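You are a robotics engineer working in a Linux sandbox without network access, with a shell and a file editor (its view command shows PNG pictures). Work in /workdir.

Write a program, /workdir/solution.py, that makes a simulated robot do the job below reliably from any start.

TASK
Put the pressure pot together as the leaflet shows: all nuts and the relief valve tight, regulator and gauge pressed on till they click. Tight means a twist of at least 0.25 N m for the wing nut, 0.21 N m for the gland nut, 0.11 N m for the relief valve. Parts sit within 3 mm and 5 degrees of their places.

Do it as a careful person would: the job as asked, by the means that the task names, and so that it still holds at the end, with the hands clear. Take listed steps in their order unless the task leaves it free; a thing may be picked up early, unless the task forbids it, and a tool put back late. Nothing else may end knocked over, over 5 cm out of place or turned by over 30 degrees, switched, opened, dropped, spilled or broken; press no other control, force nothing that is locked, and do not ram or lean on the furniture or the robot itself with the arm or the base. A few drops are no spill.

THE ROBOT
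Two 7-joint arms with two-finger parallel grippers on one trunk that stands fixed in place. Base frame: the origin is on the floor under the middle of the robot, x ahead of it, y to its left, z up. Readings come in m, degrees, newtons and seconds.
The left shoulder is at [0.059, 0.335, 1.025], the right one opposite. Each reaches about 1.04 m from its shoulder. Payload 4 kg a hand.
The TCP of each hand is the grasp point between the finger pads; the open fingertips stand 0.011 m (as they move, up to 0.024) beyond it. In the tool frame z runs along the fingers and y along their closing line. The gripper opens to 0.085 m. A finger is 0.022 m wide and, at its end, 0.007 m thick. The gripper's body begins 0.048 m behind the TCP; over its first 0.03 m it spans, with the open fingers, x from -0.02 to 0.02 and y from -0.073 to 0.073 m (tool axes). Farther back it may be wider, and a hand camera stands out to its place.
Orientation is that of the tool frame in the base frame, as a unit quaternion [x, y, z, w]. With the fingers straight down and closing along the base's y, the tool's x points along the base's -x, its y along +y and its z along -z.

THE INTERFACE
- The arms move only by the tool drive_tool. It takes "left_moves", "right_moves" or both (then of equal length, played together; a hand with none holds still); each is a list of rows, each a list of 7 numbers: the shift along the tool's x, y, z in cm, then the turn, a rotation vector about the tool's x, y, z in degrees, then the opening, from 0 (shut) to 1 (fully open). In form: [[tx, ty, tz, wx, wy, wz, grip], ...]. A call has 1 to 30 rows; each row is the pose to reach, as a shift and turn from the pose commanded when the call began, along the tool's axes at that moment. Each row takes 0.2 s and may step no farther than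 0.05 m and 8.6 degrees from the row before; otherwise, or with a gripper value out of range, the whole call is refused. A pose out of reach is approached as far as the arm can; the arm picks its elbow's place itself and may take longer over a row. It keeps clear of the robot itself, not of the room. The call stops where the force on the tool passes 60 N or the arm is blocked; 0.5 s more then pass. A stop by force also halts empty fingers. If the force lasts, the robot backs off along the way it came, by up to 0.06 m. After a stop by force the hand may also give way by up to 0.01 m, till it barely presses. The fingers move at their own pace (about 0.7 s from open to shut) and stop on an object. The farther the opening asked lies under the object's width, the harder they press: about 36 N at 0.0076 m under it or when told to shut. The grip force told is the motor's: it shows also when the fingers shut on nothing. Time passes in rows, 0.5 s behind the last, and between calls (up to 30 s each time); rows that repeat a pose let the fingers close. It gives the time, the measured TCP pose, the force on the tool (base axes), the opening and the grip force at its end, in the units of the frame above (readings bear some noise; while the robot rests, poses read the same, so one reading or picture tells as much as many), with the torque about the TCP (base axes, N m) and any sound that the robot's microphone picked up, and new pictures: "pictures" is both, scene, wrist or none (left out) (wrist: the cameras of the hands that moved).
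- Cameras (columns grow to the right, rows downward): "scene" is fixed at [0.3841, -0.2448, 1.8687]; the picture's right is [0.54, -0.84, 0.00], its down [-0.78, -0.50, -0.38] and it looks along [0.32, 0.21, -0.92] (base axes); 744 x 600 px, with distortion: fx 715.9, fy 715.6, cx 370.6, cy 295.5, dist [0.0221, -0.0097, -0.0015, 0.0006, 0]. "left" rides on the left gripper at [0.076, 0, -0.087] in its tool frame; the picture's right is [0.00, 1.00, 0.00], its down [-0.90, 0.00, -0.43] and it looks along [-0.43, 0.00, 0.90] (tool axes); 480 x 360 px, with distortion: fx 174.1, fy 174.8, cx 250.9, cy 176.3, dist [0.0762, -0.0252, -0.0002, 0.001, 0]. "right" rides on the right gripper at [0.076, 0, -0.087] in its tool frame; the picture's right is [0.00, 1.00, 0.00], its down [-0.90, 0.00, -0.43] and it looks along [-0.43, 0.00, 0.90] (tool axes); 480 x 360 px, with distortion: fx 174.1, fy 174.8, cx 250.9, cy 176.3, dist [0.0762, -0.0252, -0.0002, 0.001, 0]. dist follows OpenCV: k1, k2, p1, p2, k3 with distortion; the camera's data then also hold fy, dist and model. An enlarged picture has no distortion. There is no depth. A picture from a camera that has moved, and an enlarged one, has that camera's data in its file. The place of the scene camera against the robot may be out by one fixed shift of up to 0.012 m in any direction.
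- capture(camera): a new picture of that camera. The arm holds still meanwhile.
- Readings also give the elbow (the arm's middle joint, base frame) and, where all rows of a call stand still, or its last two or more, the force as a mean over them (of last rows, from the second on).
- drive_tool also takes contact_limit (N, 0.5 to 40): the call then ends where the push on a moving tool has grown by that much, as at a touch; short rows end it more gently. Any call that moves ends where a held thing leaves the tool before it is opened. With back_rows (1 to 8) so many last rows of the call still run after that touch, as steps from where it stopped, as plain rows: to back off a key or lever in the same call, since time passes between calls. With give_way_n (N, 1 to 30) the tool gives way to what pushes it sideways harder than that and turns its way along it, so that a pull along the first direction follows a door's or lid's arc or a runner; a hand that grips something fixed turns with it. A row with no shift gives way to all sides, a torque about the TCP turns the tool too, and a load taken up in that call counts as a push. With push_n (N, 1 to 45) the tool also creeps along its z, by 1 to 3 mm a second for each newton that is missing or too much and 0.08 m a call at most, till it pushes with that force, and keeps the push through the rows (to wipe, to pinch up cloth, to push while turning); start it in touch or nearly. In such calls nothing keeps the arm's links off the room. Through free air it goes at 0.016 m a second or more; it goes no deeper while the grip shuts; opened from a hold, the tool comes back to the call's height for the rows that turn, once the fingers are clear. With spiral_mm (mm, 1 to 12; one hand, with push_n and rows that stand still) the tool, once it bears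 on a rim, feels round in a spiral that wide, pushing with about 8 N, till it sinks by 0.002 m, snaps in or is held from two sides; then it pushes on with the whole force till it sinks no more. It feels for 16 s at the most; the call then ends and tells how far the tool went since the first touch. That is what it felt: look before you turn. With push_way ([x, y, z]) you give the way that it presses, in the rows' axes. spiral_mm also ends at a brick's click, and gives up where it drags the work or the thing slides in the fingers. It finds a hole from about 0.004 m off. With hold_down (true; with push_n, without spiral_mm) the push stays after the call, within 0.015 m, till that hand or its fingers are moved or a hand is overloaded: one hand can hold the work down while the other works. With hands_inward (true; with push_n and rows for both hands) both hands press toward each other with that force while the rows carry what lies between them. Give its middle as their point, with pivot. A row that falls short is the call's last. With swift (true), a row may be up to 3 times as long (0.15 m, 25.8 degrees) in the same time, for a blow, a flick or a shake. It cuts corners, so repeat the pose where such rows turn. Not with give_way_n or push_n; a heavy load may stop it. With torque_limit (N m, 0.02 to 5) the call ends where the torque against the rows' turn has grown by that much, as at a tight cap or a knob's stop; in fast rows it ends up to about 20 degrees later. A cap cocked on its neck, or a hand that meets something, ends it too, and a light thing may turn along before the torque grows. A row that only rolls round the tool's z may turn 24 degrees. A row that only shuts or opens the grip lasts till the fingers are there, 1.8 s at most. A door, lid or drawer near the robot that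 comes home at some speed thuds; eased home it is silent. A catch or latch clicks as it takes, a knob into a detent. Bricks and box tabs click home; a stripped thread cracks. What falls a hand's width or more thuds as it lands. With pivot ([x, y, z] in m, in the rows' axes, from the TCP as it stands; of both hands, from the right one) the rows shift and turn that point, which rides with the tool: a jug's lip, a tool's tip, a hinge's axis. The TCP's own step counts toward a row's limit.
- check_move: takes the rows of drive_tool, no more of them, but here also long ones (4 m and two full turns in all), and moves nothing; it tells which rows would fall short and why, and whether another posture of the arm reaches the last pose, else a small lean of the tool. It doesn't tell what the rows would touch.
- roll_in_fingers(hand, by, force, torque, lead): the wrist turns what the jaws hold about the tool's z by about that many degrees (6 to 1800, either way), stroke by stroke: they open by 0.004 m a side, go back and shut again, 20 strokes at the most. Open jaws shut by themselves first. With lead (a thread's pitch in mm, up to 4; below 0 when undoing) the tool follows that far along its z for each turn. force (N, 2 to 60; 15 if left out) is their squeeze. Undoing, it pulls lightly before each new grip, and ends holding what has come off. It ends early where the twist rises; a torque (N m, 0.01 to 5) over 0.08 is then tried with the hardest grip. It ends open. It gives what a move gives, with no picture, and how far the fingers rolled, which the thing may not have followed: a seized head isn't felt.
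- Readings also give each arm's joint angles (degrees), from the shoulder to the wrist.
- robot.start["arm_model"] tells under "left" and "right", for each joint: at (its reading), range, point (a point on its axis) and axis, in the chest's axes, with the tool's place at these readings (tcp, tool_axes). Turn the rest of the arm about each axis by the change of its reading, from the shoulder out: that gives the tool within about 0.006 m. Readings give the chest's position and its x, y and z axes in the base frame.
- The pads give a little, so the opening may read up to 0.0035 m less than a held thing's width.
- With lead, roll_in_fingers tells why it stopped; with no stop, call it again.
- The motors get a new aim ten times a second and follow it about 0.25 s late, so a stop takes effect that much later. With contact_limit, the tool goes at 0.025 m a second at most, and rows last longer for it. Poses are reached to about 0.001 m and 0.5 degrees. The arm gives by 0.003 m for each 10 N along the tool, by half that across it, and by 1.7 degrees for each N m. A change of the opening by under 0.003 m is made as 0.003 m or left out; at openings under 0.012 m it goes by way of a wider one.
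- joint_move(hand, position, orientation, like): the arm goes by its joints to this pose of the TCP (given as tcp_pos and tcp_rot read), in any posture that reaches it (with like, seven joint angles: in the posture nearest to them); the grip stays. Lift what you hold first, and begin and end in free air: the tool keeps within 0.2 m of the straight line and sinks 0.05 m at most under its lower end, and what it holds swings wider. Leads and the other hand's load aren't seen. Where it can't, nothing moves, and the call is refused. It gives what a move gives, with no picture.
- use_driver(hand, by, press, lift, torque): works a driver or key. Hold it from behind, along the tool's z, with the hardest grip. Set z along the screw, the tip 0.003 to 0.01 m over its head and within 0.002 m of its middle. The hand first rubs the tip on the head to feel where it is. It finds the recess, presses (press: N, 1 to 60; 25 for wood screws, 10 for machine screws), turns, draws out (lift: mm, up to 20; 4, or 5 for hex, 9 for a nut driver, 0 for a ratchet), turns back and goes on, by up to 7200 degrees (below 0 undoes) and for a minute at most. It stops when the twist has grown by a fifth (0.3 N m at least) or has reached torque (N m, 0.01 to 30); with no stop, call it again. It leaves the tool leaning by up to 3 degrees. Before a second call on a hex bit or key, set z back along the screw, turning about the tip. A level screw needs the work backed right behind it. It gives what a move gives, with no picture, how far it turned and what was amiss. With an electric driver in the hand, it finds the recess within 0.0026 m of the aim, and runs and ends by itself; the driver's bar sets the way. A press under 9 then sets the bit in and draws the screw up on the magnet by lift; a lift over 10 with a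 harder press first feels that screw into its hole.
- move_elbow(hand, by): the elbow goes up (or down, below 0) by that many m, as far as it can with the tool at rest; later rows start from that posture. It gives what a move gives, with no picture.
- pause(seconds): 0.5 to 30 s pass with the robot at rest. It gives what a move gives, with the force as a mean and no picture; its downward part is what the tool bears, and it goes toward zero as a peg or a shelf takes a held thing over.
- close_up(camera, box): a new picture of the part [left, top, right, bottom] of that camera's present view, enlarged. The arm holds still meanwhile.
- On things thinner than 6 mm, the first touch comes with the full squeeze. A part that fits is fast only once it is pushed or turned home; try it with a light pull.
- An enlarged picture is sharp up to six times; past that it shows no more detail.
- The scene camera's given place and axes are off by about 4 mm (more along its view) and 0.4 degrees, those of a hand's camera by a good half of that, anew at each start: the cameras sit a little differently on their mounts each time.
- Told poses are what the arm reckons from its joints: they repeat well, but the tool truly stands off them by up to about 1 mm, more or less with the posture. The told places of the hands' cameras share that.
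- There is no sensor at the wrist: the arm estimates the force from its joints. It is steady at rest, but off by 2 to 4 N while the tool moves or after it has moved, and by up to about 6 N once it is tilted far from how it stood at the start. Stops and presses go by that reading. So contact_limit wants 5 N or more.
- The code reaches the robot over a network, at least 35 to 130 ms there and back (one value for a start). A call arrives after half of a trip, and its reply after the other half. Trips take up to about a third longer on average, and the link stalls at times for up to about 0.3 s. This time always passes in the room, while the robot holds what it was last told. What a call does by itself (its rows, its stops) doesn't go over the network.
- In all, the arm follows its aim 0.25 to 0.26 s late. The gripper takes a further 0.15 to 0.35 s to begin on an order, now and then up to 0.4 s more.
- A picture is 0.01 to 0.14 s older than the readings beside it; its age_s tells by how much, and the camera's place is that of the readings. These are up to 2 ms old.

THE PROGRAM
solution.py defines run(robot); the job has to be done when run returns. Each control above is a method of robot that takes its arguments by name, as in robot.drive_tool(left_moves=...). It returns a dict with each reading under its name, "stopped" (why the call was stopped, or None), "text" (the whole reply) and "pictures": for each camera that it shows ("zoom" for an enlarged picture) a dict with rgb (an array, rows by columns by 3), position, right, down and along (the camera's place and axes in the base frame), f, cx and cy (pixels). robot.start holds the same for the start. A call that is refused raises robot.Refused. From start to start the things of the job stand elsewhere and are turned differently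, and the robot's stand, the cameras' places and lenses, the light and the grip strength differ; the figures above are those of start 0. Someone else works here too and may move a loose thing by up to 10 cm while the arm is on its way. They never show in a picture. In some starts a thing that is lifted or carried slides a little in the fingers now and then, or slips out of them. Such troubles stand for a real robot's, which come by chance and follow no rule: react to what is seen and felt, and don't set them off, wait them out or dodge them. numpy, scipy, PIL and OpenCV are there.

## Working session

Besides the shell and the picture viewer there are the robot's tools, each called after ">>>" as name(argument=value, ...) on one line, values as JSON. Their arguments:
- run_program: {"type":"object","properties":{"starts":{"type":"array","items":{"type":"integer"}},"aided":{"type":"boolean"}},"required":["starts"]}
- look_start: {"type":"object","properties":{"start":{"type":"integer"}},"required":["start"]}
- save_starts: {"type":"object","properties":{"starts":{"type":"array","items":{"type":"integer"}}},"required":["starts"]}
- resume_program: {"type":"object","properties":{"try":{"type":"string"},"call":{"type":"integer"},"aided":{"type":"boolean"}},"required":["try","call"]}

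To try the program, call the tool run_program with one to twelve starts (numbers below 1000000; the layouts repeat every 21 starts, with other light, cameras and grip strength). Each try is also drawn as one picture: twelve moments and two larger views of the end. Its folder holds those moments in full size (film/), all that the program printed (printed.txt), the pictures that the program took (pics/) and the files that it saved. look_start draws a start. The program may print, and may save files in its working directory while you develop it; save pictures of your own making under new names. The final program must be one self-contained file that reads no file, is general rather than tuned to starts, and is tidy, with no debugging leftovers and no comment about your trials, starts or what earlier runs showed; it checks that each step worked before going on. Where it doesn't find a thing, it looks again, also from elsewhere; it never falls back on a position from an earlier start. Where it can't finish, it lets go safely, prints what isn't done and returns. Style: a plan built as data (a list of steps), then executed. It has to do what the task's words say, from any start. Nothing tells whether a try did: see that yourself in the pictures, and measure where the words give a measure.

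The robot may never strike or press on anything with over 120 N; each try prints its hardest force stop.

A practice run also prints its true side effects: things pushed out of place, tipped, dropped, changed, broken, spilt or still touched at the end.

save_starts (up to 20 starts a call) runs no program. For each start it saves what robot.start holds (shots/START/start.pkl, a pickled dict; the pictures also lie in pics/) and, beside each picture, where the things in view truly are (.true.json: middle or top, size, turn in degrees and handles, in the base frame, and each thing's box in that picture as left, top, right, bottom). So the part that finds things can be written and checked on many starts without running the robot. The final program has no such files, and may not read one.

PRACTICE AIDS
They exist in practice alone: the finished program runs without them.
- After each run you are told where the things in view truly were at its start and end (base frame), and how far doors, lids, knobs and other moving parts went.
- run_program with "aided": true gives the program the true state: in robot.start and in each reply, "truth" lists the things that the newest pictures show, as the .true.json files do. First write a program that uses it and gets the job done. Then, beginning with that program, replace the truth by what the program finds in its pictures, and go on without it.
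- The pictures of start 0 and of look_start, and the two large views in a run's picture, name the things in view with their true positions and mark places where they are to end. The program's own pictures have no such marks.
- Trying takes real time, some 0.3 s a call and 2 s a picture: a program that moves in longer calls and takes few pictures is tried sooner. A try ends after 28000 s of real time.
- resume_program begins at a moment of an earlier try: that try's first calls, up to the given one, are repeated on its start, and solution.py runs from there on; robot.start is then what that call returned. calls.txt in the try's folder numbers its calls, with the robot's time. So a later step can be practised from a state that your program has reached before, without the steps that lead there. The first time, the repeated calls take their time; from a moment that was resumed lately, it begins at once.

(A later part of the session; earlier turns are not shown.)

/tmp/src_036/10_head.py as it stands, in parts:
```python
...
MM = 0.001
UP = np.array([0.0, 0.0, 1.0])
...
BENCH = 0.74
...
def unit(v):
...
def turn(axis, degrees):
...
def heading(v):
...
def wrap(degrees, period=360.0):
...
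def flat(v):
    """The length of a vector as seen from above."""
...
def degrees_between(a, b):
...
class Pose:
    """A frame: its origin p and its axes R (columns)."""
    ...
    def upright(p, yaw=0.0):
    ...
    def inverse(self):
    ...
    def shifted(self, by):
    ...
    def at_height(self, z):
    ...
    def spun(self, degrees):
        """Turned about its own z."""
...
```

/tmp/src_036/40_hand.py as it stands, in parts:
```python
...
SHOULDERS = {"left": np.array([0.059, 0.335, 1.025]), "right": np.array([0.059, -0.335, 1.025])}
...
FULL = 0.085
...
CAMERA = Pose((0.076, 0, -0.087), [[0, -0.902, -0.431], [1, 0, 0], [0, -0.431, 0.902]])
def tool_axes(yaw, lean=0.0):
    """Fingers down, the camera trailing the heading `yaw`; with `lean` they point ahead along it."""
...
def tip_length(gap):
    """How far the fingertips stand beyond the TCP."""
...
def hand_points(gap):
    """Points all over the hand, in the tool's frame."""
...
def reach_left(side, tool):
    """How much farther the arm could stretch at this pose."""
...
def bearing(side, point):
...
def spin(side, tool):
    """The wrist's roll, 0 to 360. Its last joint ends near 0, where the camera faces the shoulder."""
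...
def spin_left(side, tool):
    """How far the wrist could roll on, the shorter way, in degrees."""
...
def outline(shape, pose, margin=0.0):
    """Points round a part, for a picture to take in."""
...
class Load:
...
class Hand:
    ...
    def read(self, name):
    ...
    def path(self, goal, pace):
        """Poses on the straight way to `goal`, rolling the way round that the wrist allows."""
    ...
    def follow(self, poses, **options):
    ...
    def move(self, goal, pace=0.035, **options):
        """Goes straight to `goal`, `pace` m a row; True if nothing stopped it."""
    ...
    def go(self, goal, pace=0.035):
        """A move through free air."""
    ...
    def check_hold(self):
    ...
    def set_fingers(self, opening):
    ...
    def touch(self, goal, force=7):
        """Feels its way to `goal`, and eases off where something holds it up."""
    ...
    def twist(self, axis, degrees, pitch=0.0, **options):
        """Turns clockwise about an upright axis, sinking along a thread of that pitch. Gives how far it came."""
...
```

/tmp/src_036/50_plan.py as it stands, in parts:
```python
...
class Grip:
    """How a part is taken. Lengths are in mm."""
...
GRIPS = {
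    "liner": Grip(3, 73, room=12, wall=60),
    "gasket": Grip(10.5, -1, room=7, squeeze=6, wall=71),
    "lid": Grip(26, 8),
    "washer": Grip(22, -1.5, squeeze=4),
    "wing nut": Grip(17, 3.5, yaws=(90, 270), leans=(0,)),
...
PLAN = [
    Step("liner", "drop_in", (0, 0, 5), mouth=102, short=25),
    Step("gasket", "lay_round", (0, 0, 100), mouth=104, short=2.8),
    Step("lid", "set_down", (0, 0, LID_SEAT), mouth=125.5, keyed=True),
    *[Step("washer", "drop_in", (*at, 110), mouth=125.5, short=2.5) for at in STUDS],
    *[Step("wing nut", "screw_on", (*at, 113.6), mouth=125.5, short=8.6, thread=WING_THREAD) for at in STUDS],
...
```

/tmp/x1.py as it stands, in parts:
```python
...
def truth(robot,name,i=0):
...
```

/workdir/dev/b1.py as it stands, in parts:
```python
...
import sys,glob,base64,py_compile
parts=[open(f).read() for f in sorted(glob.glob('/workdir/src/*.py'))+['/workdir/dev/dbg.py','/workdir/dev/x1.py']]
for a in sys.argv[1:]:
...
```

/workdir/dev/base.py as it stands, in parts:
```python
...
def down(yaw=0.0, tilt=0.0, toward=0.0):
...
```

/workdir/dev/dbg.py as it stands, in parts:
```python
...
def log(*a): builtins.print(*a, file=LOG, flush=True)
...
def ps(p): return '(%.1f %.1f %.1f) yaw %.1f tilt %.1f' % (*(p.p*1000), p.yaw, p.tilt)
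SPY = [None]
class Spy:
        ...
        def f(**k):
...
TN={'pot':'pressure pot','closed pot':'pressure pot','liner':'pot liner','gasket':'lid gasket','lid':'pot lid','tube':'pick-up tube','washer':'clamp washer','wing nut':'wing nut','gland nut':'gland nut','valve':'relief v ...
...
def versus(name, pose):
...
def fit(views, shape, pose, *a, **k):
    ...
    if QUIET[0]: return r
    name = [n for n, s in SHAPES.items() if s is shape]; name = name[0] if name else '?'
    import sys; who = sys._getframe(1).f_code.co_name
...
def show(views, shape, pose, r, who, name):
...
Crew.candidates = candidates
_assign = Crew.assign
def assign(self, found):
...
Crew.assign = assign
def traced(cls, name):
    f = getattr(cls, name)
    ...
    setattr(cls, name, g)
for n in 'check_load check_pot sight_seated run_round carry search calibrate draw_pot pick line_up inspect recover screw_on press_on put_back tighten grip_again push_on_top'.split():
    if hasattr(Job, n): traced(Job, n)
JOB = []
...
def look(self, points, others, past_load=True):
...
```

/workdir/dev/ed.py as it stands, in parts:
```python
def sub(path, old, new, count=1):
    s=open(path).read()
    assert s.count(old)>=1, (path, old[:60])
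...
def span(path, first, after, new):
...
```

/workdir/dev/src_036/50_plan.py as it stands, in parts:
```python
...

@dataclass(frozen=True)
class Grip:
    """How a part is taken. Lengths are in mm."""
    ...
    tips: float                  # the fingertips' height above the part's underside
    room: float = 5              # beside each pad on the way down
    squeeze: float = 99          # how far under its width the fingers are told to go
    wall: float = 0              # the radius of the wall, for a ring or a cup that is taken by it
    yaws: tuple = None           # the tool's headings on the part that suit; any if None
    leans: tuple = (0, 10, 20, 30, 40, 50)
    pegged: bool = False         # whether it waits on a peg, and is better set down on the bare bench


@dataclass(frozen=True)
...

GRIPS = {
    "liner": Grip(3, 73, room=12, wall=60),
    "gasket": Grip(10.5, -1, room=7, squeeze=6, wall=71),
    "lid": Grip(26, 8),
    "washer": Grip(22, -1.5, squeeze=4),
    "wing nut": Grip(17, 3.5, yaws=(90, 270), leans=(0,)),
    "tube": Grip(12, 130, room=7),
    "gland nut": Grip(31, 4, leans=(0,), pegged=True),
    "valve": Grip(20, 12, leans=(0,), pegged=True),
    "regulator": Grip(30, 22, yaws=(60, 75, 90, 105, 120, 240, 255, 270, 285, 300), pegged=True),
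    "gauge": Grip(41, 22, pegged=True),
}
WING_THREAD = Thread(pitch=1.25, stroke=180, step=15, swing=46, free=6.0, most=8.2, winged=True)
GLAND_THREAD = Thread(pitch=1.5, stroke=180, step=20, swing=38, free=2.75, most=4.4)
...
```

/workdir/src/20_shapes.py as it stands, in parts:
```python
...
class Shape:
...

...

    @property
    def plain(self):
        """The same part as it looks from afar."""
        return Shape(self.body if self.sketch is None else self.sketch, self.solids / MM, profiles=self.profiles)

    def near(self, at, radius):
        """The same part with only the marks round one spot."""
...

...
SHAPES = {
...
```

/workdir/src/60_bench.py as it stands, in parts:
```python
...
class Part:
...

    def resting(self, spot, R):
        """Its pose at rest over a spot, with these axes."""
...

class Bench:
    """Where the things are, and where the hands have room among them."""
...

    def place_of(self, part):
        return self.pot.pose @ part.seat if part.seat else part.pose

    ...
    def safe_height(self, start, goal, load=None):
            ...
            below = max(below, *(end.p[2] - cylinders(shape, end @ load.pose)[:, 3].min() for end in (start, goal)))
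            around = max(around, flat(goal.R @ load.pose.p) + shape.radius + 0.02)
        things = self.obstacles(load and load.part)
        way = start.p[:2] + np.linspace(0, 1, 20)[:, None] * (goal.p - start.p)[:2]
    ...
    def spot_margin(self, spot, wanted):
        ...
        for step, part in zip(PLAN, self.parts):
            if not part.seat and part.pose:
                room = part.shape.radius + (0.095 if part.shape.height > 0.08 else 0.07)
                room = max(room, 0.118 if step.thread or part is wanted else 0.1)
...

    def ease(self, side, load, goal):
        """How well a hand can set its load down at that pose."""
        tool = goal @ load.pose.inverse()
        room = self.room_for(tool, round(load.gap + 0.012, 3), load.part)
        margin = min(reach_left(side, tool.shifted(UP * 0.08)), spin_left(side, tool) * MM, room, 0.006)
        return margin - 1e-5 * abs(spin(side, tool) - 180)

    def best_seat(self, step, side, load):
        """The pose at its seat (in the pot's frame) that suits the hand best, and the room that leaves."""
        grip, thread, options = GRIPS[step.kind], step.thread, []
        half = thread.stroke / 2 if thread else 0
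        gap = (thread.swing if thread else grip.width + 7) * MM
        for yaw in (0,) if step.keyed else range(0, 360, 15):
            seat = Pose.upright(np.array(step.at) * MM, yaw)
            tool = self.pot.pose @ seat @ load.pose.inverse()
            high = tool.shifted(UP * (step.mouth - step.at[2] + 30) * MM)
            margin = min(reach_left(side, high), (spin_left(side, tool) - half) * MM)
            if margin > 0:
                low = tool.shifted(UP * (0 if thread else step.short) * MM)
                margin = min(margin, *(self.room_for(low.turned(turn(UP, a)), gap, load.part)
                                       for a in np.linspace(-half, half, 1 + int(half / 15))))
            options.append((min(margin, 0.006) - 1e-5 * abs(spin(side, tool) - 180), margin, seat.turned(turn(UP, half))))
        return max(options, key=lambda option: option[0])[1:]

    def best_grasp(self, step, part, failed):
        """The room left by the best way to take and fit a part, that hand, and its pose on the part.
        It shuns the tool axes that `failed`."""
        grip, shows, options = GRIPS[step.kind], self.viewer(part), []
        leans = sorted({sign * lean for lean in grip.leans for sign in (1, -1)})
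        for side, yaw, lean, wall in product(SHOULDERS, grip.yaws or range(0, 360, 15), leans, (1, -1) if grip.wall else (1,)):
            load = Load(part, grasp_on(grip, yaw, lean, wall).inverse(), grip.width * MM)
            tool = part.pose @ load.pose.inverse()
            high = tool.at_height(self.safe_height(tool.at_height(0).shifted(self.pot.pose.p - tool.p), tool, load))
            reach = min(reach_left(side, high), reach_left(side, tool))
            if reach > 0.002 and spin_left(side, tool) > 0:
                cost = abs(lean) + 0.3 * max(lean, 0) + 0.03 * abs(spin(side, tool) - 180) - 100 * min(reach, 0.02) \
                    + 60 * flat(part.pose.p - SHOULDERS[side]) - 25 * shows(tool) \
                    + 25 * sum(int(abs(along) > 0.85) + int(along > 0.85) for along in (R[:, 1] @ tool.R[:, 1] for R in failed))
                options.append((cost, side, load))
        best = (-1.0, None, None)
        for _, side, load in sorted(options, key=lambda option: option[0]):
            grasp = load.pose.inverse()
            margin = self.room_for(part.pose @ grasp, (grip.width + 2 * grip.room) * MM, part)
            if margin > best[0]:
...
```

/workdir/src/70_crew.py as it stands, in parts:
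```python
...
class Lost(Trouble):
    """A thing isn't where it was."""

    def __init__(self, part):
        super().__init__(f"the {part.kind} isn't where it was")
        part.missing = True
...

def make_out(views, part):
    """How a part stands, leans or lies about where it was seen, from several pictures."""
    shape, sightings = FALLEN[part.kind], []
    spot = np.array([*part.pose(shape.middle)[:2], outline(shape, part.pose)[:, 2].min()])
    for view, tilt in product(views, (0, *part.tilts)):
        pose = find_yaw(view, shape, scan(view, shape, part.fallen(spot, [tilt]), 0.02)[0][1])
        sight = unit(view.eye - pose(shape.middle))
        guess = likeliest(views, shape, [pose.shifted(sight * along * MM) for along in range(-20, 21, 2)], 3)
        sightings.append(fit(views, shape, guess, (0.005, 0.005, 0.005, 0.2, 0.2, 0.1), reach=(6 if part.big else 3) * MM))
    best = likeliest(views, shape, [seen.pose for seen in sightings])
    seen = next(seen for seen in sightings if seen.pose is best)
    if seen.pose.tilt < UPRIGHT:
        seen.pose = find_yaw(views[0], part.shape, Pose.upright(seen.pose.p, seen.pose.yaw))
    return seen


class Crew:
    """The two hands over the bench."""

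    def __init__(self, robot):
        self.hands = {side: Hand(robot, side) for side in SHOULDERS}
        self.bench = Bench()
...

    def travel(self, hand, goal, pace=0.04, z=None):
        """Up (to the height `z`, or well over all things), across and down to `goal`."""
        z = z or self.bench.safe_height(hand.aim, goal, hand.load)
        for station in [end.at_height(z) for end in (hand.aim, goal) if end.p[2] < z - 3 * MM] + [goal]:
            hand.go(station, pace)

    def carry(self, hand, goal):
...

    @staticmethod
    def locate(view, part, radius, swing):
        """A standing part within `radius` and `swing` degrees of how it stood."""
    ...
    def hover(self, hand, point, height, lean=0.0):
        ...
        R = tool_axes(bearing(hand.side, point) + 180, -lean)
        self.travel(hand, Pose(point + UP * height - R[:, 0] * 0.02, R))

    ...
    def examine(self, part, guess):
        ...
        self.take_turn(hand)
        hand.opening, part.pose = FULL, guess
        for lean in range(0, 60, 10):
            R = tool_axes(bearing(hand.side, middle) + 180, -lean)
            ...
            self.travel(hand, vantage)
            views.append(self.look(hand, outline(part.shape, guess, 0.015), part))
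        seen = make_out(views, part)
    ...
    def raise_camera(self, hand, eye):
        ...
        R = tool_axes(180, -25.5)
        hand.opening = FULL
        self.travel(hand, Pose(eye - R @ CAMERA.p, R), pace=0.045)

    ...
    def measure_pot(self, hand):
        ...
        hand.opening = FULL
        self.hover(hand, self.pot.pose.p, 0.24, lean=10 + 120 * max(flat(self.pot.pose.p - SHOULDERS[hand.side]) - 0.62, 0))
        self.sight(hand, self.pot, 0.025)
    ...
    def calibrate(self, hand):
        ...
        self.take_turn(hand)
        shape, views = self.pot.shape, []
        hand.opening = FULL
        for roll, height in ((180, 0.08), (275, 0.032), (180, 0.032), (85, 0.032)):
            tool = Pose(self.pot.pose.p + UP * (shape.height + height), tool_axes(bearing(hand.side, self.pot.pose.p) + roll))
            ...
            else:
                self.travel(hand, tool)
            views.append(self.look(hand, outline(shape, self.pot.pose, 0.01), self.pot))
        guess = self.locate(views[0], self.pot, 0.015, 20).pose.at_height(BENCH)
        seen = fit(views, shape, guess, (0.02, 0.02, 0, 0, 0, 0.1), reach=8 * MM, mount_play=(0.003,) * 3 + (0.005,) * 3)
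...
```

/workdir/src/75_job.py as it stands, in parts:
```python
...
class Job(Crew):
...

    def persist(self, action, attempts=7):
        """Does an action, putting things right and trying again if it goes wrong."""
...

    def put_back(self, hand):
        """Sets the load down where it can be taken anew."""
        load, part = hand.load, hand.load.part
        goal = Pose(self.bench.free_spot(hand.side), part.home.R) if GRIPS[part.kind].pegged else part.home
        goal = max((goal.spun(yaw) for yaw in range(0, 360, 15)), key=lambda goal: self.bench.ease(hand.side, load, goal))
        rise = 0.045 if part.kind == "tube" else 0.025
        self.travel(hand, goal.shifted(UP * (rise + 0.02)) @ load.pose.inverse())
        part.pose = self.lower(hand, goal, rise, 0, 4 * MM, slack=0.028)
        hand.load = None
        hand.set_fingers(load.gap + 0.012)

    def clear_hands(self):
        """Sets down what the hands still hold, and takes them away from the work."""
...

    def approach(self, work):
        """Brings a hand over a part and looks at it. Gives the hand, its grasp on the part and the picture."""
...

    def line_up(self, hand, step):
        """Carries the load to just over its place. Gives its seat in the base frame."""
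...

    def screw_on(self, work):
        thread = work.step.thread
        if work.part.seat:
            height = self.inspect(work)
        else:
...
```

```bash
cd /workdir; cat > /tmp/e6.py <<'E'
exec(open('dev/ed.py').read())
span(C,'def make_out','class Crew:','''def make_out(views, part):
    """How a part stands, leans or lies about where it was seen, from several pictures."""
    spot = np.array([*part.pose(part.shape.middle)[:2], outline(part.shape, part.pose)[:, 2].min()])

    def best(shape, tilts):
        sightings = []
        for view, tilt in product(views, tilts):
            pose = find_yaw(view, shape, scan(view, shape, part.fallen(spot, [tilt]), part.leeway)[0][1])
            sight = unit(view.eye - pose(shape.middle))
            guess = likeliest(views, shape, [pose.shifted(sight * along * MM) for along in range(-20, 21, 2)], 3)
            sightings.append(fit(views, shape, guess, (0.005,) * 3 + (0.2, 0.2, 0.1), reach=(6 if part.big else 3) * MM))
        pose = likeliest(views, shape, [seen.pose for seen in sightings])
        return next(seen for seen in sightings if seen.pose is pose)

    seen = max(best(part.shape, [0]), best(FALLEN[part.kind], part.tilts), key=lambda seen: seen.quality)
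    if seen.pose.tilt < UPRIGHT:
        seen.pose = find_yaw(views[0], part.shape, Pose.upright(seen.pose.p, seen.pose.yaw))
    return seen


''')
sub(C,"outline(part.shape, guess, 0.015), part))","outline(part.shape, guess, part.leeway), part))")
sub(B,'''    def resting(self''','''    @property
    def leeway(self):
        """How far off a first glimpse of it may be."""
        return 0.045 if self.kind == "tube" else 0.018

    def resting(self''')
# ---- plan
span(P,'    yaws: tuple = None','@dataclass(frozen=True)\nclass Thread','''    yaws: tuple = None           # the tool's headings on the part that suit; any if None
    leans: tuple = (0, 10, 20, 30, 40, 50)


''')
sub(P,'''    room: float = 5 ''','''    waist: float                 # the height at which it is taken when it leans or lies
    room: float = 5 ''')
span(P,'GRIPS = {','WING_THREAD','''GRIPS = {
    "liner": Grip(3, 73, 84, room=12, wall=60),
    "gasket": Grip(10.5, -1, 2, room=7, squeeze=6, wall=71),
    "lid": Grip(26, 8, 18),
    "washer": Grip(22, -1.5, 2, squeeze=4),
    "wing nut": Grip(17, 3.5, 7, yaws=(90, 270), leans=(0,)),
    "tube": Grip(12, 130, 141, room=7),
    "gland nut": Grip(31, 4, 8, leans=(0,)),
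    "valve": Grip(20, 12, 14, leans=(0,)),
    "regulator": Grip(30, 22, 47, yaws=(60, 75, 90, 105, 120, 240, 255, 270, 285, 300)),
    "gauge": Grip(41, 22, 28),
}
''')
# ---- bench
span(B,'    def ease(self','    def best_seat','''    def ease(self, side, load, goal):
        """How well a hand can hold its load at that pose, to take it up or to set it down."""
        tool = goal @ load.pose.inverse()
        room = self.room_for(tool.shifted(UP * 2.5 * MM), round(load.gap + 0.012, 3), load.part)
        margin = min(reach_left(side, tool.shifted(UP * 0.08)), spin_left(side, tool) * MM, headroom(tool), room, 0.006)
        return margin - 1e-5 * abs(spin(side, tool) - 180)

    def best_rest(self, side, load, now):
        """Where to set a load down that is now at that pose: upright if the hand can, else with its top toward the arm."""
        part = load.part
        spot = part.home.p if part.big or part.kind == "tube" else self.free_spot(side)
        goal = max((Pose.upright(spot, yaw) for yaw in range(0, 360, 15)), key=lambda goal: self.ease(side, load, goal))
        if headroom(goal @ load.pose.inverse()) > 0:
            return goal
        spot = self.free_spot(side)
        inward = bearing(side, spot) + 180 - heading(now.R[:, 2])
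        return max((part.resting(spot, turn(UP, inward + yaw) @ now.R) for yaw in (0, 30, -30, 60, -60)),
                   key=lambda goal: min(self.ease(side, load, goal), 0.002))

    def best_rescue(self, step, part, failed):
        """The room left by the best way to take up a part that leans or lies, that hand, and its pose on the part.
        It prefers a way in which the part can then be stood up, and shuns the tool axes that `failed`."""
        grip, options = GRIPS[part.kind], []
        floor, downhill = outline(part.shape, part.pose)[:, 2].min(), heading(-part.pose.R[2])
        yaws = grip.yaws if part.shape.period < 360 else downhill + np.arange(0, 360, 15)
        depth = min(grip.waist + 1.5, 9) * MM
        for yaw, lean, wall in product(yaws, range(-90, 91, 5), (1, -1) if grip.wall else (1,)):
            R = tool_axes(yaw, lean)
            tool = part.pose @ Pose((UP * grip.waist + R[:, 1] * wall * grip.wall) * MM - R[:, 2] * (tip_length(grip.width * MM) - depth), R)
            slant, slope = degrees_between(tool.R[:, 2], -UP), abs(tool.R[2, 1])
            if slant < 56 and slope < 0.5:
                rise = max(floor - 0.5 * MM - tool(hand_points((grip.width + 2 * grip.room) * MM))[:, 2].min(), 0)
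                load = Load(part, tool.shifted(UP * rise).inverse() @ part.pose, grip.width * MM)
                stands = headroom(Pose(UP * BENCH) @ load.pose.inverse()) > 0
                cost = 0.5 * (slant + abs(lean)) + 100 * slope + 3 * rise / MM + 80 * (not stands) + shunned(tool, failed)
                options += [(cost + 60 * flat(tool.p - SHOULDERS[side]), side, load) for side in SHOULDERS]
        best = (-1.0, None, None)
        for _, side, load in sorted(options, key=lambda option: option[0]):
            margin = self.ease(side, load, part.pose)
            if margin > best[0] + 0.5 * MM:
                best = margin, side, load.pose.inverse()
            if margin > 2 * MM:
                break
        return best

''')
sub(B,'''class Bench:''','''def headroom(tool):
    """How far the hand behind its fingers keeps over the bench and its boards."""
    points = hand_points(FULL)
    return tool(points[points[:, 2] < -0.045])[:, 2].min() - BENCH - 0.022


def shunned(tool, failed):
    """What it counts against a tool's pose that its fingers closed the same way in grasps that failed."""
    return 25 * sum(int(abs(along) > 0.85) + int(along > 0.85) for along in (R[:, 1] @ tool.R[:, 1] for R in failed))


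class Bench:''')
sub(B,'''- 25 * shows(tool) \\
                    + 25 * sum(int(abs(along) > 0.85) + int(along > 0.85) for along in (R[:, 1] @ tool.R[:, 1] for R in failed))
''','''- 25 * shows(tool) + shunned(tool, failed)
''')
sub(B,"margin = self.room_for(part.pose @ grasp, (grip.width + 2 * grip.room) * MM, part)","tool = (part.pose @ grasp).shifted(UP * max(2 - grip.tips, 0) * MM)\n            margin = self.room_for(tool, (grip.width + 2 * grip.room) * MM, part)")
sub(B,'''            around = max(around, flat(goal.R @ load.pose.p) + shape.radius + 0.02)
''','''            around = max(around, *(flat(end.R @ load.pose.p) + shape.radius + 0.02 for end in (start, goal)))
''')
sub(B,'''            if not part.seat and part.pose:
                room = part''','''            if not part.seat and part.pose and not self.on_pot(part):
                room = part''')
sub(B,'''    def place_of(self, part):
''','''    def on_pot(self, part):
        return part.pose.p[2] > BENCH + 0.08

    def place_of(self, part):
''')
# ---- job
span(J,'    def put_back','    def clear_hands','''    def put_back(self, hand):
        """Sets the load down where it can be taken anew."""
        load, part = hand.load, hand.load.part
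        goal = self.bench.best_rest(hand.side, load, hand.aim @ load.pose)
        rise = 0.045 if part.kind == "tube" and goal.tilt < UPRIGHT else 0.025
        self.travel(hand, goal.shifted(UP * (rise + 0.02)) @ load.pose.inverse())
        part.pose = self.lower(hand, goal, rise, 0, 4 * MM, slack=0.028)
        hand.load = None
        hand.set_fingers(load.gap + 0.012)
        hand.go(hand.aim.shifted(hand.aim.R[:, 2] * -0.03))

''')
span(J,'    def approach','    @staticmethod\n    def settle','''    def choose(self, work, planner):
        """The hand that is to take a part, opened for it, and its grasp. Slides the pot aside if that is in the way."""
        part, grip = work.part, GRIPS[work.part.kind]
        room, side, grasp = planner(work.step, part, work.failed)
        beside_pot = flat(part.pose(UP * grip.waist * MM) - self.pot.pose.p) < 0.125
        if (room < -1.5 * MM or room < 1.5 * MM and beside_pot) and not self.bench.on_pot(part):
            self.draw_pot(part)
            room, side, grasp = planner(work.step, part, work.failed)
        if room < -1.5 * MM:
            raise Lost(part, f"there is no room to take the {part.kind}")
        hand = self.hands[side]
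        self.take_turn(hand)
        hand.opening = (grip.width + 2 * grip.room) * MM
        return hand, grasp

    def approach(self, work):
        """Brings a hand over a standing part and looks at it. Gives the hand, its grasp on the part and the picture."""
        part = work.part
        for _ in range(4):
            (hand, grasp), before = self.choose(work, self.bench.best_grasp), part.pose
            tool = part.pose @ grasp
            high = tool.at_height(self.bench.safe_height(tool, tool))
            vantage = self.bench.vantages(hand.side, part, high, overhead=work.step.way == "press_on")[0]
            self.travel(hand, vantage)
            view = self.sight(hand, part, 0.015)
            if flat(part.pose.p - before.p) < 0.008 and abs(wrap(part.pose.yaw - before.yaw, part.shape.period)) < 10:
                part.pose = Pose(part.pose.p, before.R).spun(wrap(part.pose.yaw - before.yaw, part.shape.period))
                if vantage is not high:
                    self.travel(hand, high)
                return hand, grasp, view
        raise Lost(part)

    @staticmethod
    def close_on(hand, part, grasp, slack):
        """Feels down to a grasp, or to within `slack` over it, and takes the part in the fingers."""
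        grip, tool = GRIPS[part.kind], part.pose @ grasp
        hand.touch(tool)
        if hand.pose.p[2] > tool.p[2] + slack:
            raise Lost(part, f"the fingers met something beside the {part.kind}")
        hand.set_fingers(max(grip.width - grip.squeeze, 0) * MM)
        if not max(grip.width - 3.5, 1) * MM < hand.gap < (grip.width + 3) * MM:
            hand.set_fingers((grip.width + 2 * grip.room) * MM)
            raise Lost(part, f"the fingers didn't close on the {part.kind}")
        inside = hand.pose.inverse() @ part.pose
        inside.p[1] = grasp.inverse().p[1]
        hand.load, part.pose = Load(part, inside, hand.gap), None

    def pick_fallen(self, work):
        hand, grasp = self.choose(work, self.bench.best_rescue)
        tool = work.part.pose @ grasp
        work.failed.append(tool.R)
        self.travel(hand, tool.shifted(tool.R[:, 2] * -0.035))
        hand.go(tool.shifted(tool.R[:, 2] * -0.02))
        self.close_on(hand, work.part, grasp, 6 * MM)
        hand.go(hand.aim.shifted(UP * 0.015), pace=0.01)
        return hand

    def pick(self, work):
        """Takes a part the way it is to be fitted. One that leans or lies is first stood up, but for the tube."""
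        part, grip = work.part, GRIPS[work.part.kind]
        while part.pose.tilt > UPRIGHT:
            hand = self.pick_fallen(work)
            if part.kind == "tube" and self.bench.best_seat(work.step, hand.side, hand.load)[0] > 0:
                return hand
            self.put_back(hand)
            work.failed.clear()
            if part.pose.tilt > UPRIGHT:
                raise Lost(part, f"the {part.kind} had to be turned round first")
        hand, grasp, view = self.approach(work)
        shows, views = self.bench.viewer(part), [view]
        work.failed.append(hand.aim.R)
        hand.move((part.pose @ grasp).shifted(UP * max(0.02, part.shape.height - grip.tips * MM + 0.008)))
        if shows(hand.pose) > 0.7:
            views.append(self.sight(hand, part, 0.005, 0))
        self.settle(part, views)
        if flat(part.pose.p - part.home.p) < 0.012:
            part.home = part.pose.at_height(part.home.p[2])
        self.close_on(hand, part, grasp, 2.7 * MM)
        if shows(hand.pose) > 0.7:
            self.check_load(hand)
        hand.go(hand.aim.shifted(UP * 0.015), pace=0.01)
        return hand

''')
sub(J,"        while part.pose.tilt > UPRIGHT:\n            hand = self.pick_fallen","        if part.pose.tilt > UPRIGHT:\n            hand = self.pick_fallen")
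span(J,'    @staticmethod\n    def settle','    def line_up','''    def settle(self, part, views):
        """Fixes a standing part's height from all pictures, and its place from the nearest one."""
        pose = fit(views, part.shape, part.pose, (0.02, 0.02, 0.004, 0, 0, 0.1)).pose
        level = min([*part.levels, self.bench.deck[2]], key=lambda level: abs(level - pose.p[2]))
        if abs(level - pose.p[2]) < 3 * MM:
            pose = pose.at_height(level)
        part.pose = fit(views[-1:], part.shape, pose, (0.02, 0.02, 0.0002, 0, 0, 0.1)).pose

''')
sub(C,'''    """A thing isn't where it was."""

    def __init__(self, part):
        super().__init__(f"the {part.kind} isn't where it was")''','''    """A thing has to be looked for anew."""

    def __init__(self, part, why=None):
        super().__init__(why or f"the {part.kind} isn't where it was")''')
sub(J,"def persist(self, action, attempts=7)","def persist(self, action, attempts=10)")
E
python3 /tmp/e6.py; grep -n "pegged" src/*; python3 - <<'E'
exec(open('/workdir/dev/lib.py').read())
E
```

```text
(no output)
```

```bash
cd /workdir; cat > /tmp/e7.py <<'E'
exec(open('dev/ed.py').read())
sub(B,'''    """How far the hand behind its fingers keeps over the bench and its boards."""
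    points = hand_points(FULL)
    return tool(points[points[:, 2] < -0.045])[:, 2].min() - BENCH - 0.022
''','''    """How far the hand behind its fingers keeps over the bench's boards; below 0 also where it slants too much."""
    points = hand_points(FULL)
    return min(tool(points[points[:, 2] < -0.045])[:, 2].min() - BENCH - 0.022, (tool.tilt - 123) * MM)
''')
sub(C,'''    def travel(self, hand, goal, pace=0.04, z=None):
        """Up (to the height `z`, or well over all things), across and down to `goal`."""
        z = z or self.bench.safe_height(hand.aim, goal, hand.load)
        for station in [end.at_height(z) for end in (hand.aim, goal) if end.p[2] < z - 3 * MM] + [goal]:
            hand.go(station, pace)
''','''    def travel(self, hand, goal, pace=0.04, z=None, opening=None):
        """Up (to the height `z`, or well over all things), across, opening the fingers if asked, and down to `goal`."""
        z = z or self.bench.safe_height(hand.aim, goal, hand.load)
        if hand.aim.p[2] < z - 3 * MM:
            hand.go(hand.aim.at_height(z), pace)
        hand.opening = opening or hand.opening
        if goal.p[2] < z - 3 * MM:
            hand.go(goal.at_height(z), pace)
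        hand.go(goal, pace)
''')
sub(C,"self.travel(hand, Pose(point + UP * height - R[:, 0] * 0.02, R))","self.travel(hand, Pose(point + UP * height - R[:, 0] * 0.02, R), opening=FULL)")
sub(C,'''        hand.opening = FULL
        self.hover(hand''','''        self.hover(hand''')
sub(C,'''        hand.opening = FULL
        self.travel(hand, Pose(eye - R @ CAMERA.p, R), pace=0.045)''','''        self.travel(hand, Pose(eye - R @ CAMERA.p, R), pace=0.045, opening=FULL)''')
sub(C,"        hand.opening, part.pose = FULL, guess\n","        part.pose = guess\n")
sub(C,'''            self.travel(hand, vantage)
            views.append(self.look(hand, outline(part.shape, guess''','''            self.travel(hand, vantage, opening=FULL)
            views.append(self.look(hand, outline(part.shape, guess''')
sub(C,'''        shape, views = self.pot.shape, []
        hand.opening = FULL
''','''        shape, views = self.pot.shape, []
''')
sub(C,'''            else:
                self.travel(hand, tool)
''','''            else:
                self.travel(hand, tool, opening=FULL)
''')
sub(J,'''    def screw_on(self, work):
        thread = work.step.thread
        if work.part.seat:
''','''    def is_on(self, work):
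        """Whether a part has been put on. One that was lost from sight may have been found there again, and held."""
        step, part = work.step, work.part
        if work.hand and part.pose and not part.seat:
            seat = Pose.upright(np.array(step.at) * MM, part.pose.yaw - self.pot.pose.yaw)
            off = self.pot.pose.inverse()(part.pose.p) - seat.p
            if flat(off) < 2.5 * MM and (work.fast or off[2] < (step.short - 2.5) * MM):
                part.seat = seat
        return part.seat is not None

    def screw_on(self, work):
        thread = work.step.thread
        if self.is_on(work):
''')
sub(J,'''        part = work.part
        if not part.seat:
            self.put_on(work)
            self.let_go(work)
        pushed''','''        part = work.part
        if not self.is_on(work):
            self.put_on(work)
            self.let_go(work)
        pushed''')
# dbg
D='dev/dbg.py'
sub(D,"    name = [n for n, s in SHAPES.items() if s is shape]; name","    name = [n for n, s in (*SHAPES.items(), *FALLEN.items()) if s is shape]; name")
span(D,'_assign = Crew.assign','def traced','''def true_line(kind, pose):
    ts = SPY[0].truth.get(TN[kind], []); m = pose(SHAPES[kind].middle)
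    if not ts: return ''
    t = min(ts, key=lambda t: flat(np.array(t['centre']) - m))
    return 'TRUE%+.1f%+.1f%+.1f t%.0f' % (*((np.array(t['centre']) - m) * 1000), t['tilt'])
_assign = Crew.assign
def assign(self, found):
    parts = self.missing; first = not any(p.home for p in parts)
    if not first: log('  cands', *['%s %.2f%s (%.0f %.0f %.0f) t%.0f;' % (f.kind, f.score, 'x' * int(self.explained(f)), *(f.middle * 1000), f.pose.tilt) for f in sorted(found, key=lambda f: -f.score)[:4]])
    _assign(self, found); SPY[0].fresh = SPY[0].truth
    for kind in {p.kind: 0 for p in parts} if first else ():
        mine = [p.pose for p in parts if p.kind == kind and not p.missing]
        c = sorted([f for f in found if f.kind == kind], key=lambda f: -f.score)
        log('  assign', kind, *['%.2f %s' % (max([f.score for f in c if flat(f.pose.p - p.p) < 0.012] or [0]), versus(kind, p) or ps(p)) for p in mine], '| next', ['%.2f (%.0f %.0f)' % (f.score, *(f.pose.p[:2]*1000)) for f in c if all(flat(f.pose.p - p.p) > 0.012 for p in mine)][:1])
Crew.assign = assign
_make_out = make_out
def make_out(views, part):
    QUIET[0] = 1
    try: r = _make_out(views, part)
    finally: QUIET[0] = 0
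    NFIT[0] += 1; log('  made out', part.kind, 'q%.2f' % r.quality, ps(r.pose), true_line(part.kind, r.pose)); show(views[:1], FALLEN[part.kind], r.pose, r, 'make_out', part.kind)
    return r
''')
sub(D,"grip_again push_on_top'","grip_again push_on_top examine pick_fallen'")
E
python3 /tmp/e7.py
cat > dev/slip.py <<'E'

# fault injection: let go of each part once somewhere on its way, and see whether the program recovers
RNG=[None]; DROPPED=set(); CHANCE={'liner':0.3,'gasket':0.5,'lid':0.3,'washer':0.55,'wing nut':0.4}
_carry=Job.carry
def carry(self,hand,goal):
    part=hand.load.part; rng=RNG[0]
    if id(part) in DROPPED or rng.random()>globals().get('P_ALL',CHANCE.get(part.kind,0.85)): DROPPED.add(id(part)); return _carry(self,hand,goal)
    DROPPED.add(id(part)); poses=[]; aim=hand.aim
    def go(g,pace=0.035): poses.extend(hand.path(g,pace)); hand.aim=g
    hand.go=go
    try: _carry(self,hand,goal)
    finally: del hand.go; hand.aim=aim
    k=int(len(poses)*rng.uniform(0,1)**1.3*(0.6 if part.big else 1)); poses=poses[:k+4]+[poses[-1]]*max(0,k+4-len(poses))
    if k>10: hand.follow(poses[:k-10]); poses=poses[k-10:]
    rows=[]
    for i,p in enumerate(poses):
        s=hand.aim.inverse()@p; rows.append([*(100*s.p),*Rotation.from_matrix(s.R).as_rotvec(degrees=True),hand.opening/FULL if i<len(poses)-4 else min(1,(hand.load.gap+0.012)/FULL)])
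    hand.reply=hand.robot.drive_tool(**{hand.side+'_moves':np.array(rows).tolist()}); hand.aim=poses[-1]; hand.at_rest=False
    hand.go(hand.aim.shifted(UP*0.03)) if 0 else None
    log('DROP',part.kind,'row %d'%k,ps(hand.pose@hand.load.pose))
    load,hand.load=hand.load,None; o=hand.opening; hand.opening=min(FULL,load.gap+0.012); hand.go(hand.aim.shifted(UP*0.04)); hand.load=load; hand.set_fingers(o); hand.check_hold()
    log('DROP still held')
    return _carry(self,hand,goal)
Job.carry=carry
def tighten(self,work,free,most):
    hand=work.hand; hand.twist(self.bench.place_of(work.part).p,work.stroke,work.step.thread.pitch*MM); self.let_go(work); work.fast=True; return 0
Job.tighten=tighten
def run(robot):
    robot=Spy(robot); job=Job(robot); JOB.append(job); first=0
    RNG[0]=np.random.default_rng(int(abs(robot.start['left_tcp_pos'][0])*1e6)+globals().get('SEED',0))
    try:
        if 'STATE' in globals(): first=load_state(job)['next']
        else: job.prepare(); save_state(job,0,next=0)
    except Exception: log('FAILED',traceback.format_exc()); return
    for i,step in list(enumerate(PLAN))[first:globals().get('LAST',99)]:
        if i in globals().get('SKIP',()): continue
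        t=time.time(); n=robot.n
        try: job.do(step); log('RESULT',i,step.kind,'ok','%d calls %.0fs'%(robot.n-n,time.time()-t))
        except Exception as e:
            log('RESULT',i,step.kind,'FAIL',e,'%d calls %.0fs'%(robot.n-n,time.time()-t),'' if isinstance(e,Trouble) else traceback.format_exc())
            try: job.clear_hands(); robot.capture(camera='scene'); log('  where',[(t['centre'],t['tilt']) for t in robot.fresh.get(TN[step.kind],[])])
            except Exception: log(traceback.format_exc()); return
            if i<3: return
            bad=[p for p in job.bench.parts if p.kind==step.kind and not p.seat]; bad=([p for p in bad if p.missing or id(p) in DROPPED] or bad or [None])[0]
            if bad: bad.seat,bad.pose,bad.missing=Pose(np.array(step.at)*MM),None,False
        save_state(job,i+1,next=i+1)
    job.clear_hands()
E
grep -h "=== state [0-9]* " runs/035*start134/log.txt | tr '\n' ';'; printf 'P_ALL=1\nSKIP=(4,5,7,8,10)\n' > /tmp/x.py; python3 dev/b1.py 35_134:3 /tmp/x.py dev/slip.py
```

```text
=== state 0 after call 62;=== state 1 after call 94;=== state 2 after call 133;=== state 3 after call 188;=== state 4 after call 218;=== state 5 after call 247;=== state 6 after call 276;=== state 7 after call 388;=== state 8 after call 548;=== state 9 after call 648;=== state 10 after call 678;=== state 11 after call 759;=== state 12 after call 927;=== state 13 after call 993;=== state 14 after call 1040;
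```

>>> resume_program(try="035_start134", call=188, aided=true)

```text
start 134: the program ran to its end; ended at 2998 s after 1106 calls; force stops 0; side effects: none; picture: runs/037_start134/film.png
truly, at the start (base frame, m): pressure pot middle [0.743, -0.023, 0.803], turned -87.0 degrees; pot liner middle [0.768, -0.204, 0.787], turned -87.0 degrees; lid gasket middle [0.787, -0.411, 0.754], turned -67.0 degrees; pot lid middle [0.747, 0.299, 0.757], turned -93.0 degrees; pick-up tube middle [0.579, 0.296, 0.824], turned -92.0 degrees; clamp washer middle [0.527, -0.168, 0.758], turned -88.0 degrees; clamp washer middle [0.529, -0.233, 0.758], turned -88.0 degrees; clamp washer middle [0.531, -0.298, 0.758], turned -88.0 degrees; wing nut middle [0.582, -0.166, 0.758], turned -88.0 degrees; wing nut middle [0.584, -0.231, 0.758], turned -88.0 degrees; wing nut middle [0.586, -0.296, 0.758], turned -88.0 degrees; gland nut middle [0.576, 0.233, 0.756], turned -92.0 degrees; relief valve middle [0.574, 0.181, 0.766], turned -92.0 degrees; air regulator middle [0.572, 0.132, 0.777], turned -92.0 degrees; air gauge middle [0.569, 0.066, 0.766], turned -92.0 degrees; fittings block middle [0.574, 0.176, 0.762], turned -92.0 degrees
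truly, at the end (base frame, m): pressure pot middle [0.585, -0.073, 0.803], turned -86.0 degrees; pot lid middle [0.585, -0.074, 0.861], turned -86.0 degrees; pick-up tube middle [0.647, 0.226, 0.747], turned 27.0 degrees; clamp washer middle [0.668, -0.068, 0.852], turned -103.0 degrees; clamp washer middle [0.528, -0.24, 0.758], turned -89.0 degrees; clamp washer middle [0.529, -0.305, 0.758], turned -89.0 degrees; wing nut middle [0.668, -0.067, 0.871], turned -71.0 degrees; wing nut middle [0.58, -0.239, 0.758], turned -82.0 degrees; wing nut middle [0.584, -0.304, 0.758], turned -89.0 degrees; gland nut middle [0.576, 0.233, 0.756], turned -92.0 degrees; relief valve middle [0.539, -0.077, 0.882], turned -118.0 degrees; air regulator middle [0.642, 0.027, 0.752], turned -12.0 degrees; air gauge middle [0.612, -0.11, 0.877], turned -86.0 degrees; nut board middle [0.556, -0.24, 0.748], turned -89.0 degrees; fittings block middle [0.574, 0.176, 0.762], turned -92.0 degrees
trouble: the washer slipped out of the fingers
trouble: the fingers didn't close on the washer
trouble: a move was refused: row 1 steps farther than a row can; nothing moved
trouble: the fingers didn't close on the washer
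trouble: the wing nut slipped out of the fingers
trouble: the tube slipped out of the fingers
trouble: the tube doesn't go on
trouble: the tube isn't where it was
trouble: the fingers didn't close on the tube
trouble: the fingers met something beside the tube
trouble: the fingers met something beside the tube
trouble: the fingers met something beside the tube
trouble: the closed pot isn't where it was
trouble: the closed pot isn't where it was
trouble: the closed pot isn't where it was
trouble: the valve slipped out of the fingers
trouble: the gauge slipped out of the fingers
trouble: the regulator slipped out of the fingers
trouble: there is no room to take the regulator
trouble: there is no room to take the regulator
trouble: there is no room to take the regulator
trouble: there is no room to take the regulator
trouble: there is no room to take the regulator
trouble: there is no room to take the regulator
trouble: there is no room to take the regulator
trouble: there is no room to take the regulator
trouble: there is no room to take the regulator
```

```bash
cd /workdir; L=runs/037_start134/log.txt; grep -nE 'RESULT|DROP|!!|cands|made out|^> (pick|put_back|examine|draw)' $L | cut -c1-190 | head -90
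```

```text
1:> pick washer
20:DROP washer row 10 (596.7 -219.3 900.0) yaw -11.8 tilt 0.2
23:!! trouble: the washer slipped out of the fingers
27:  cands washer 0.91x (529 -234 750) t20; washer 0.91x (532 -300 750) t19; washer 0.89x (530 -234 747) t0; washer 0.87x (532 -301 746) t0;
28:> examine washer 
32:  made out washer q0.46 (596.7 -228.8 756.6) yaw 28.8 tilt 39.9 TRUE+0.1+0.5-2.2 t39
34:> pick washer
35:> pick_fallen washer
43:!! trouble: the fingers didn't close on the washer
48:  cands washer 0.92x (531 -300 750) t20; washer 0.90x (532 -300 746) t0; washer 0.86x (529 -233 750) t19; washer 0.86x (599 -225 750) t20;
49:> examine washer 
54:  made out washer q0.55 (598.6 -224.8 754.3) yaw 27.5 tilt 30.4 TRUE+0.4+0.5-1.0 t31
56:> pick washer
57:> pick_fallen washer
59:!! trouble: a move was refused: row 1 steps farther than a row can; nothing moved
62:> pick washer
63:> pick_fallen washer
70:!! trouble: the fingers didn't close on the washer
76:  cands washer 0.90x (531 -300 750) t19; washer 0.90x (529 -233 750) t20; washer 0.89x (532 -300 746) t0; washer 0.86x (529 -233 747) t0;
77:> examine washer 
83:  made out washer q0.84 (599.4 -221.3 749.5) yaw -0.0 tilt 0.0 TRUE+0.6-0.7-1.5 t0
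85:> pick washer
119:RESULT 3 washer ok 101 calls 161s
122:> pick wing nut
141:DROP wing nut row 25 (705.2 -201.0 812.7) yaw -161.9 tilt 0.1
144:!! trouble: the wing nut slipped out of the fingers
149:  cands wing nut 0.93 (696 -199 753) t0; wing nut 0.89 (696 -199 753) t0; wing nut 0.89 (695 -199 756) t25; wing nut 0.88x (581 -232 756) t23;
150:> examine wing nut 
156:  made out wing nut q0.80 (696.3 -198.7 740.5) yaw 1.3 tilt 0.0 TRUE-0.3-0.3+0.0 t0
159:> pick wing nut
188:RESULT 6 wing nut ok 55 calls 66s
190:> pick tube
209:DROP tube row 4 (636.2 171.2 796.7) yaw -20.8 tilt 0.8
212:!! trouble: the tube slipped out of the fingers
216:  cands tube 0.36 (593 84 785) t61; tube 0.26 (600 108 750) t89; tube 0.25 (600 135 756) t85; tube 0.24x (561 177 821) t0;
217:> examine tube 
222:  made out tube q0.40 (603.9 178.5 748.1) yaw 101.7 tilt 90.3 TRUE+32.3+54.5+3.3 t92
224:> examine tube 
230:  made out tube q0.40 (604.3 185.1 747.7) yaw -94.0 tilt 88.6 TRUE+31.9+47.8+1.5 t92
232:> examine tube 
238:  made out tube q0.38 (604.3 176.4 748.0) yaw -95.6 tilt 89.8 TRUE+31.9+56.5+2.7 t92
242:  cands tube 0.32x (574 -42 936) t0; tube 0.31x (574 -42 936) t0; tube 0.14 (561 27 931) t0;
246:  cands tube 0.50 (756 -443 786) t60; tube 0.50 (749 -426 783) t62; tube 0.47 (750 -426 781) t64; tube 0.46 (751 -431 785) t60;
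247:> examine tube 
253:  made out tube q0.48 (786.4 -487.1 749.9) yaw 110.2 tilt 88.9 TRUE-123.4+574.3-0.3 t92
255:> pick tube
256:> pick_fallen tube
319:!! trouble: the tube doesn't go on
321:> put_back right
338:> pick tube
342:!! trouble: the tube isn't where it was
346:  cands tube 0.36x (601 -267 819) t0; tube 0.33x (598 -227 819) t0; tube 0.23 (607 -167 786) t61; tube 0.21 (609 -243 783) t62;
347:> examine tube 
352:  made out tube q0.39 (609.4 -282.6 747.8) yaw 83.5 tilt 88.7 TRUE+26.2+363.6+1.5 t92
354:> examine tube 
360:  made out tube q0.32 (605.6 -153.0 749.0) yaw 104.0 tilt 90.1 TRUE+25.7+386.0+2.1 t92
362:> examine tube 
368:  made out tube q0.36 (610.5 -327.6 748.6) yaw 95.4 tilt 88.8 TRUE+25.1+408.7+0.7 t92
371:  cands tube 0.31x (573 -41 937) t0; tube 0.31x (573 -41 937) t0; tube 0.15 (560 28 932) t0; tube 0.12 (546 39 897) t59;
375:  cands tube 0.43 (487 -139 751) t89; tube 0.42x (574 -278 820) t0; tube 0.41 (485 4 749) t91; tube 0.40 (493 -148 786) t60;
376:> examine tube 
382:  made out tube q0.36 (484.6 -81.2 737.7) yaw 89.8 tilt 91.7 TRUE+148.4+314.2+15.6 t92
384:> examine tube 
390:  made out tube q0.42 (484.6 37.3 738.0) yaw -90.3 tilt 87.9 TRUE+148.2+195.7+10.2 t92
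392:> examine tube 
397:  made out tube q0.42 (484.3 74.3 737.1) yaw -91.0 tilt 89.5 TRUE+148.2+158.7+13.3 t92
402:  cands tube 0.55 (972 -277 785) t61; tube 0.54 (995 -271 754) t86; tube 0.53 (972 -277 785) t61; tube 0.53 (1005 -270 753) t87;
403:> examine tube 
409:  made out tube q0.36 (997.6 -237.7 742.0) yaw 0.0 tilt 0.0 TRUE-364.6+394.7-67.0 t92
411:> examine tube 
416:  made out tube q0.35 (967.4 -231.1 730.2) yaw -0.0 tilt 0.0 TRUE-334.4+388.1-55.2 t92
418:> examine tube 
423:  made out tube q0.43 (484.4 -272.3 736.6) yaw 90.8 tilt 89.1 TRUE+148.4+353.3+13.2 t92
425:> pick tube
426:> pick_fallen tube
434:!! trouble: the fingers didn't close on the tube
440:  cands tube 0.32x (552 -287 820) t0; tube 0.28 (487 -272 787) t59; tube 0.27 (487 -271 786) t61; tube 0.27 (485 -263 749) t90;
441:> examine tube 
446:  made out tube q0.43 (484.5 -301.9 736.4) yaw 90.8 tilt 89.1 TRUE+148.2+382.9+13.5 t92
448:> pick tube
449:> pick_fallen tube
454:!! trouble: the fingers met something beside the tube
459:  cands tube 0.33x (552 -299 819) t0; tube 0.29 (487 -281 788) t59; tube 0.28x (549 -258 820) t0; tube 0.26 (487 -210 784) t62;
460:> examine tube 
465:  made out tube q0.35 (484.5 -311.3 758.4) yaw -89.9 tilt 90.3 TRUE+148.6+392.3-7.0 t92
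467:> examine tube 
472:  made out tube q0.40 (484.1 -88.6 737.0) yaw 93.1 tilt 90.1 TRUE+148.1+321.6+14.1 t92
474:> examine tube 
479:  made out tube q0.43 (484.7 -412.4 738.8) yaw -90.1 tilt 90.6 TRUE+148.3+493.4+13.0 t92
481:> pick tube
```

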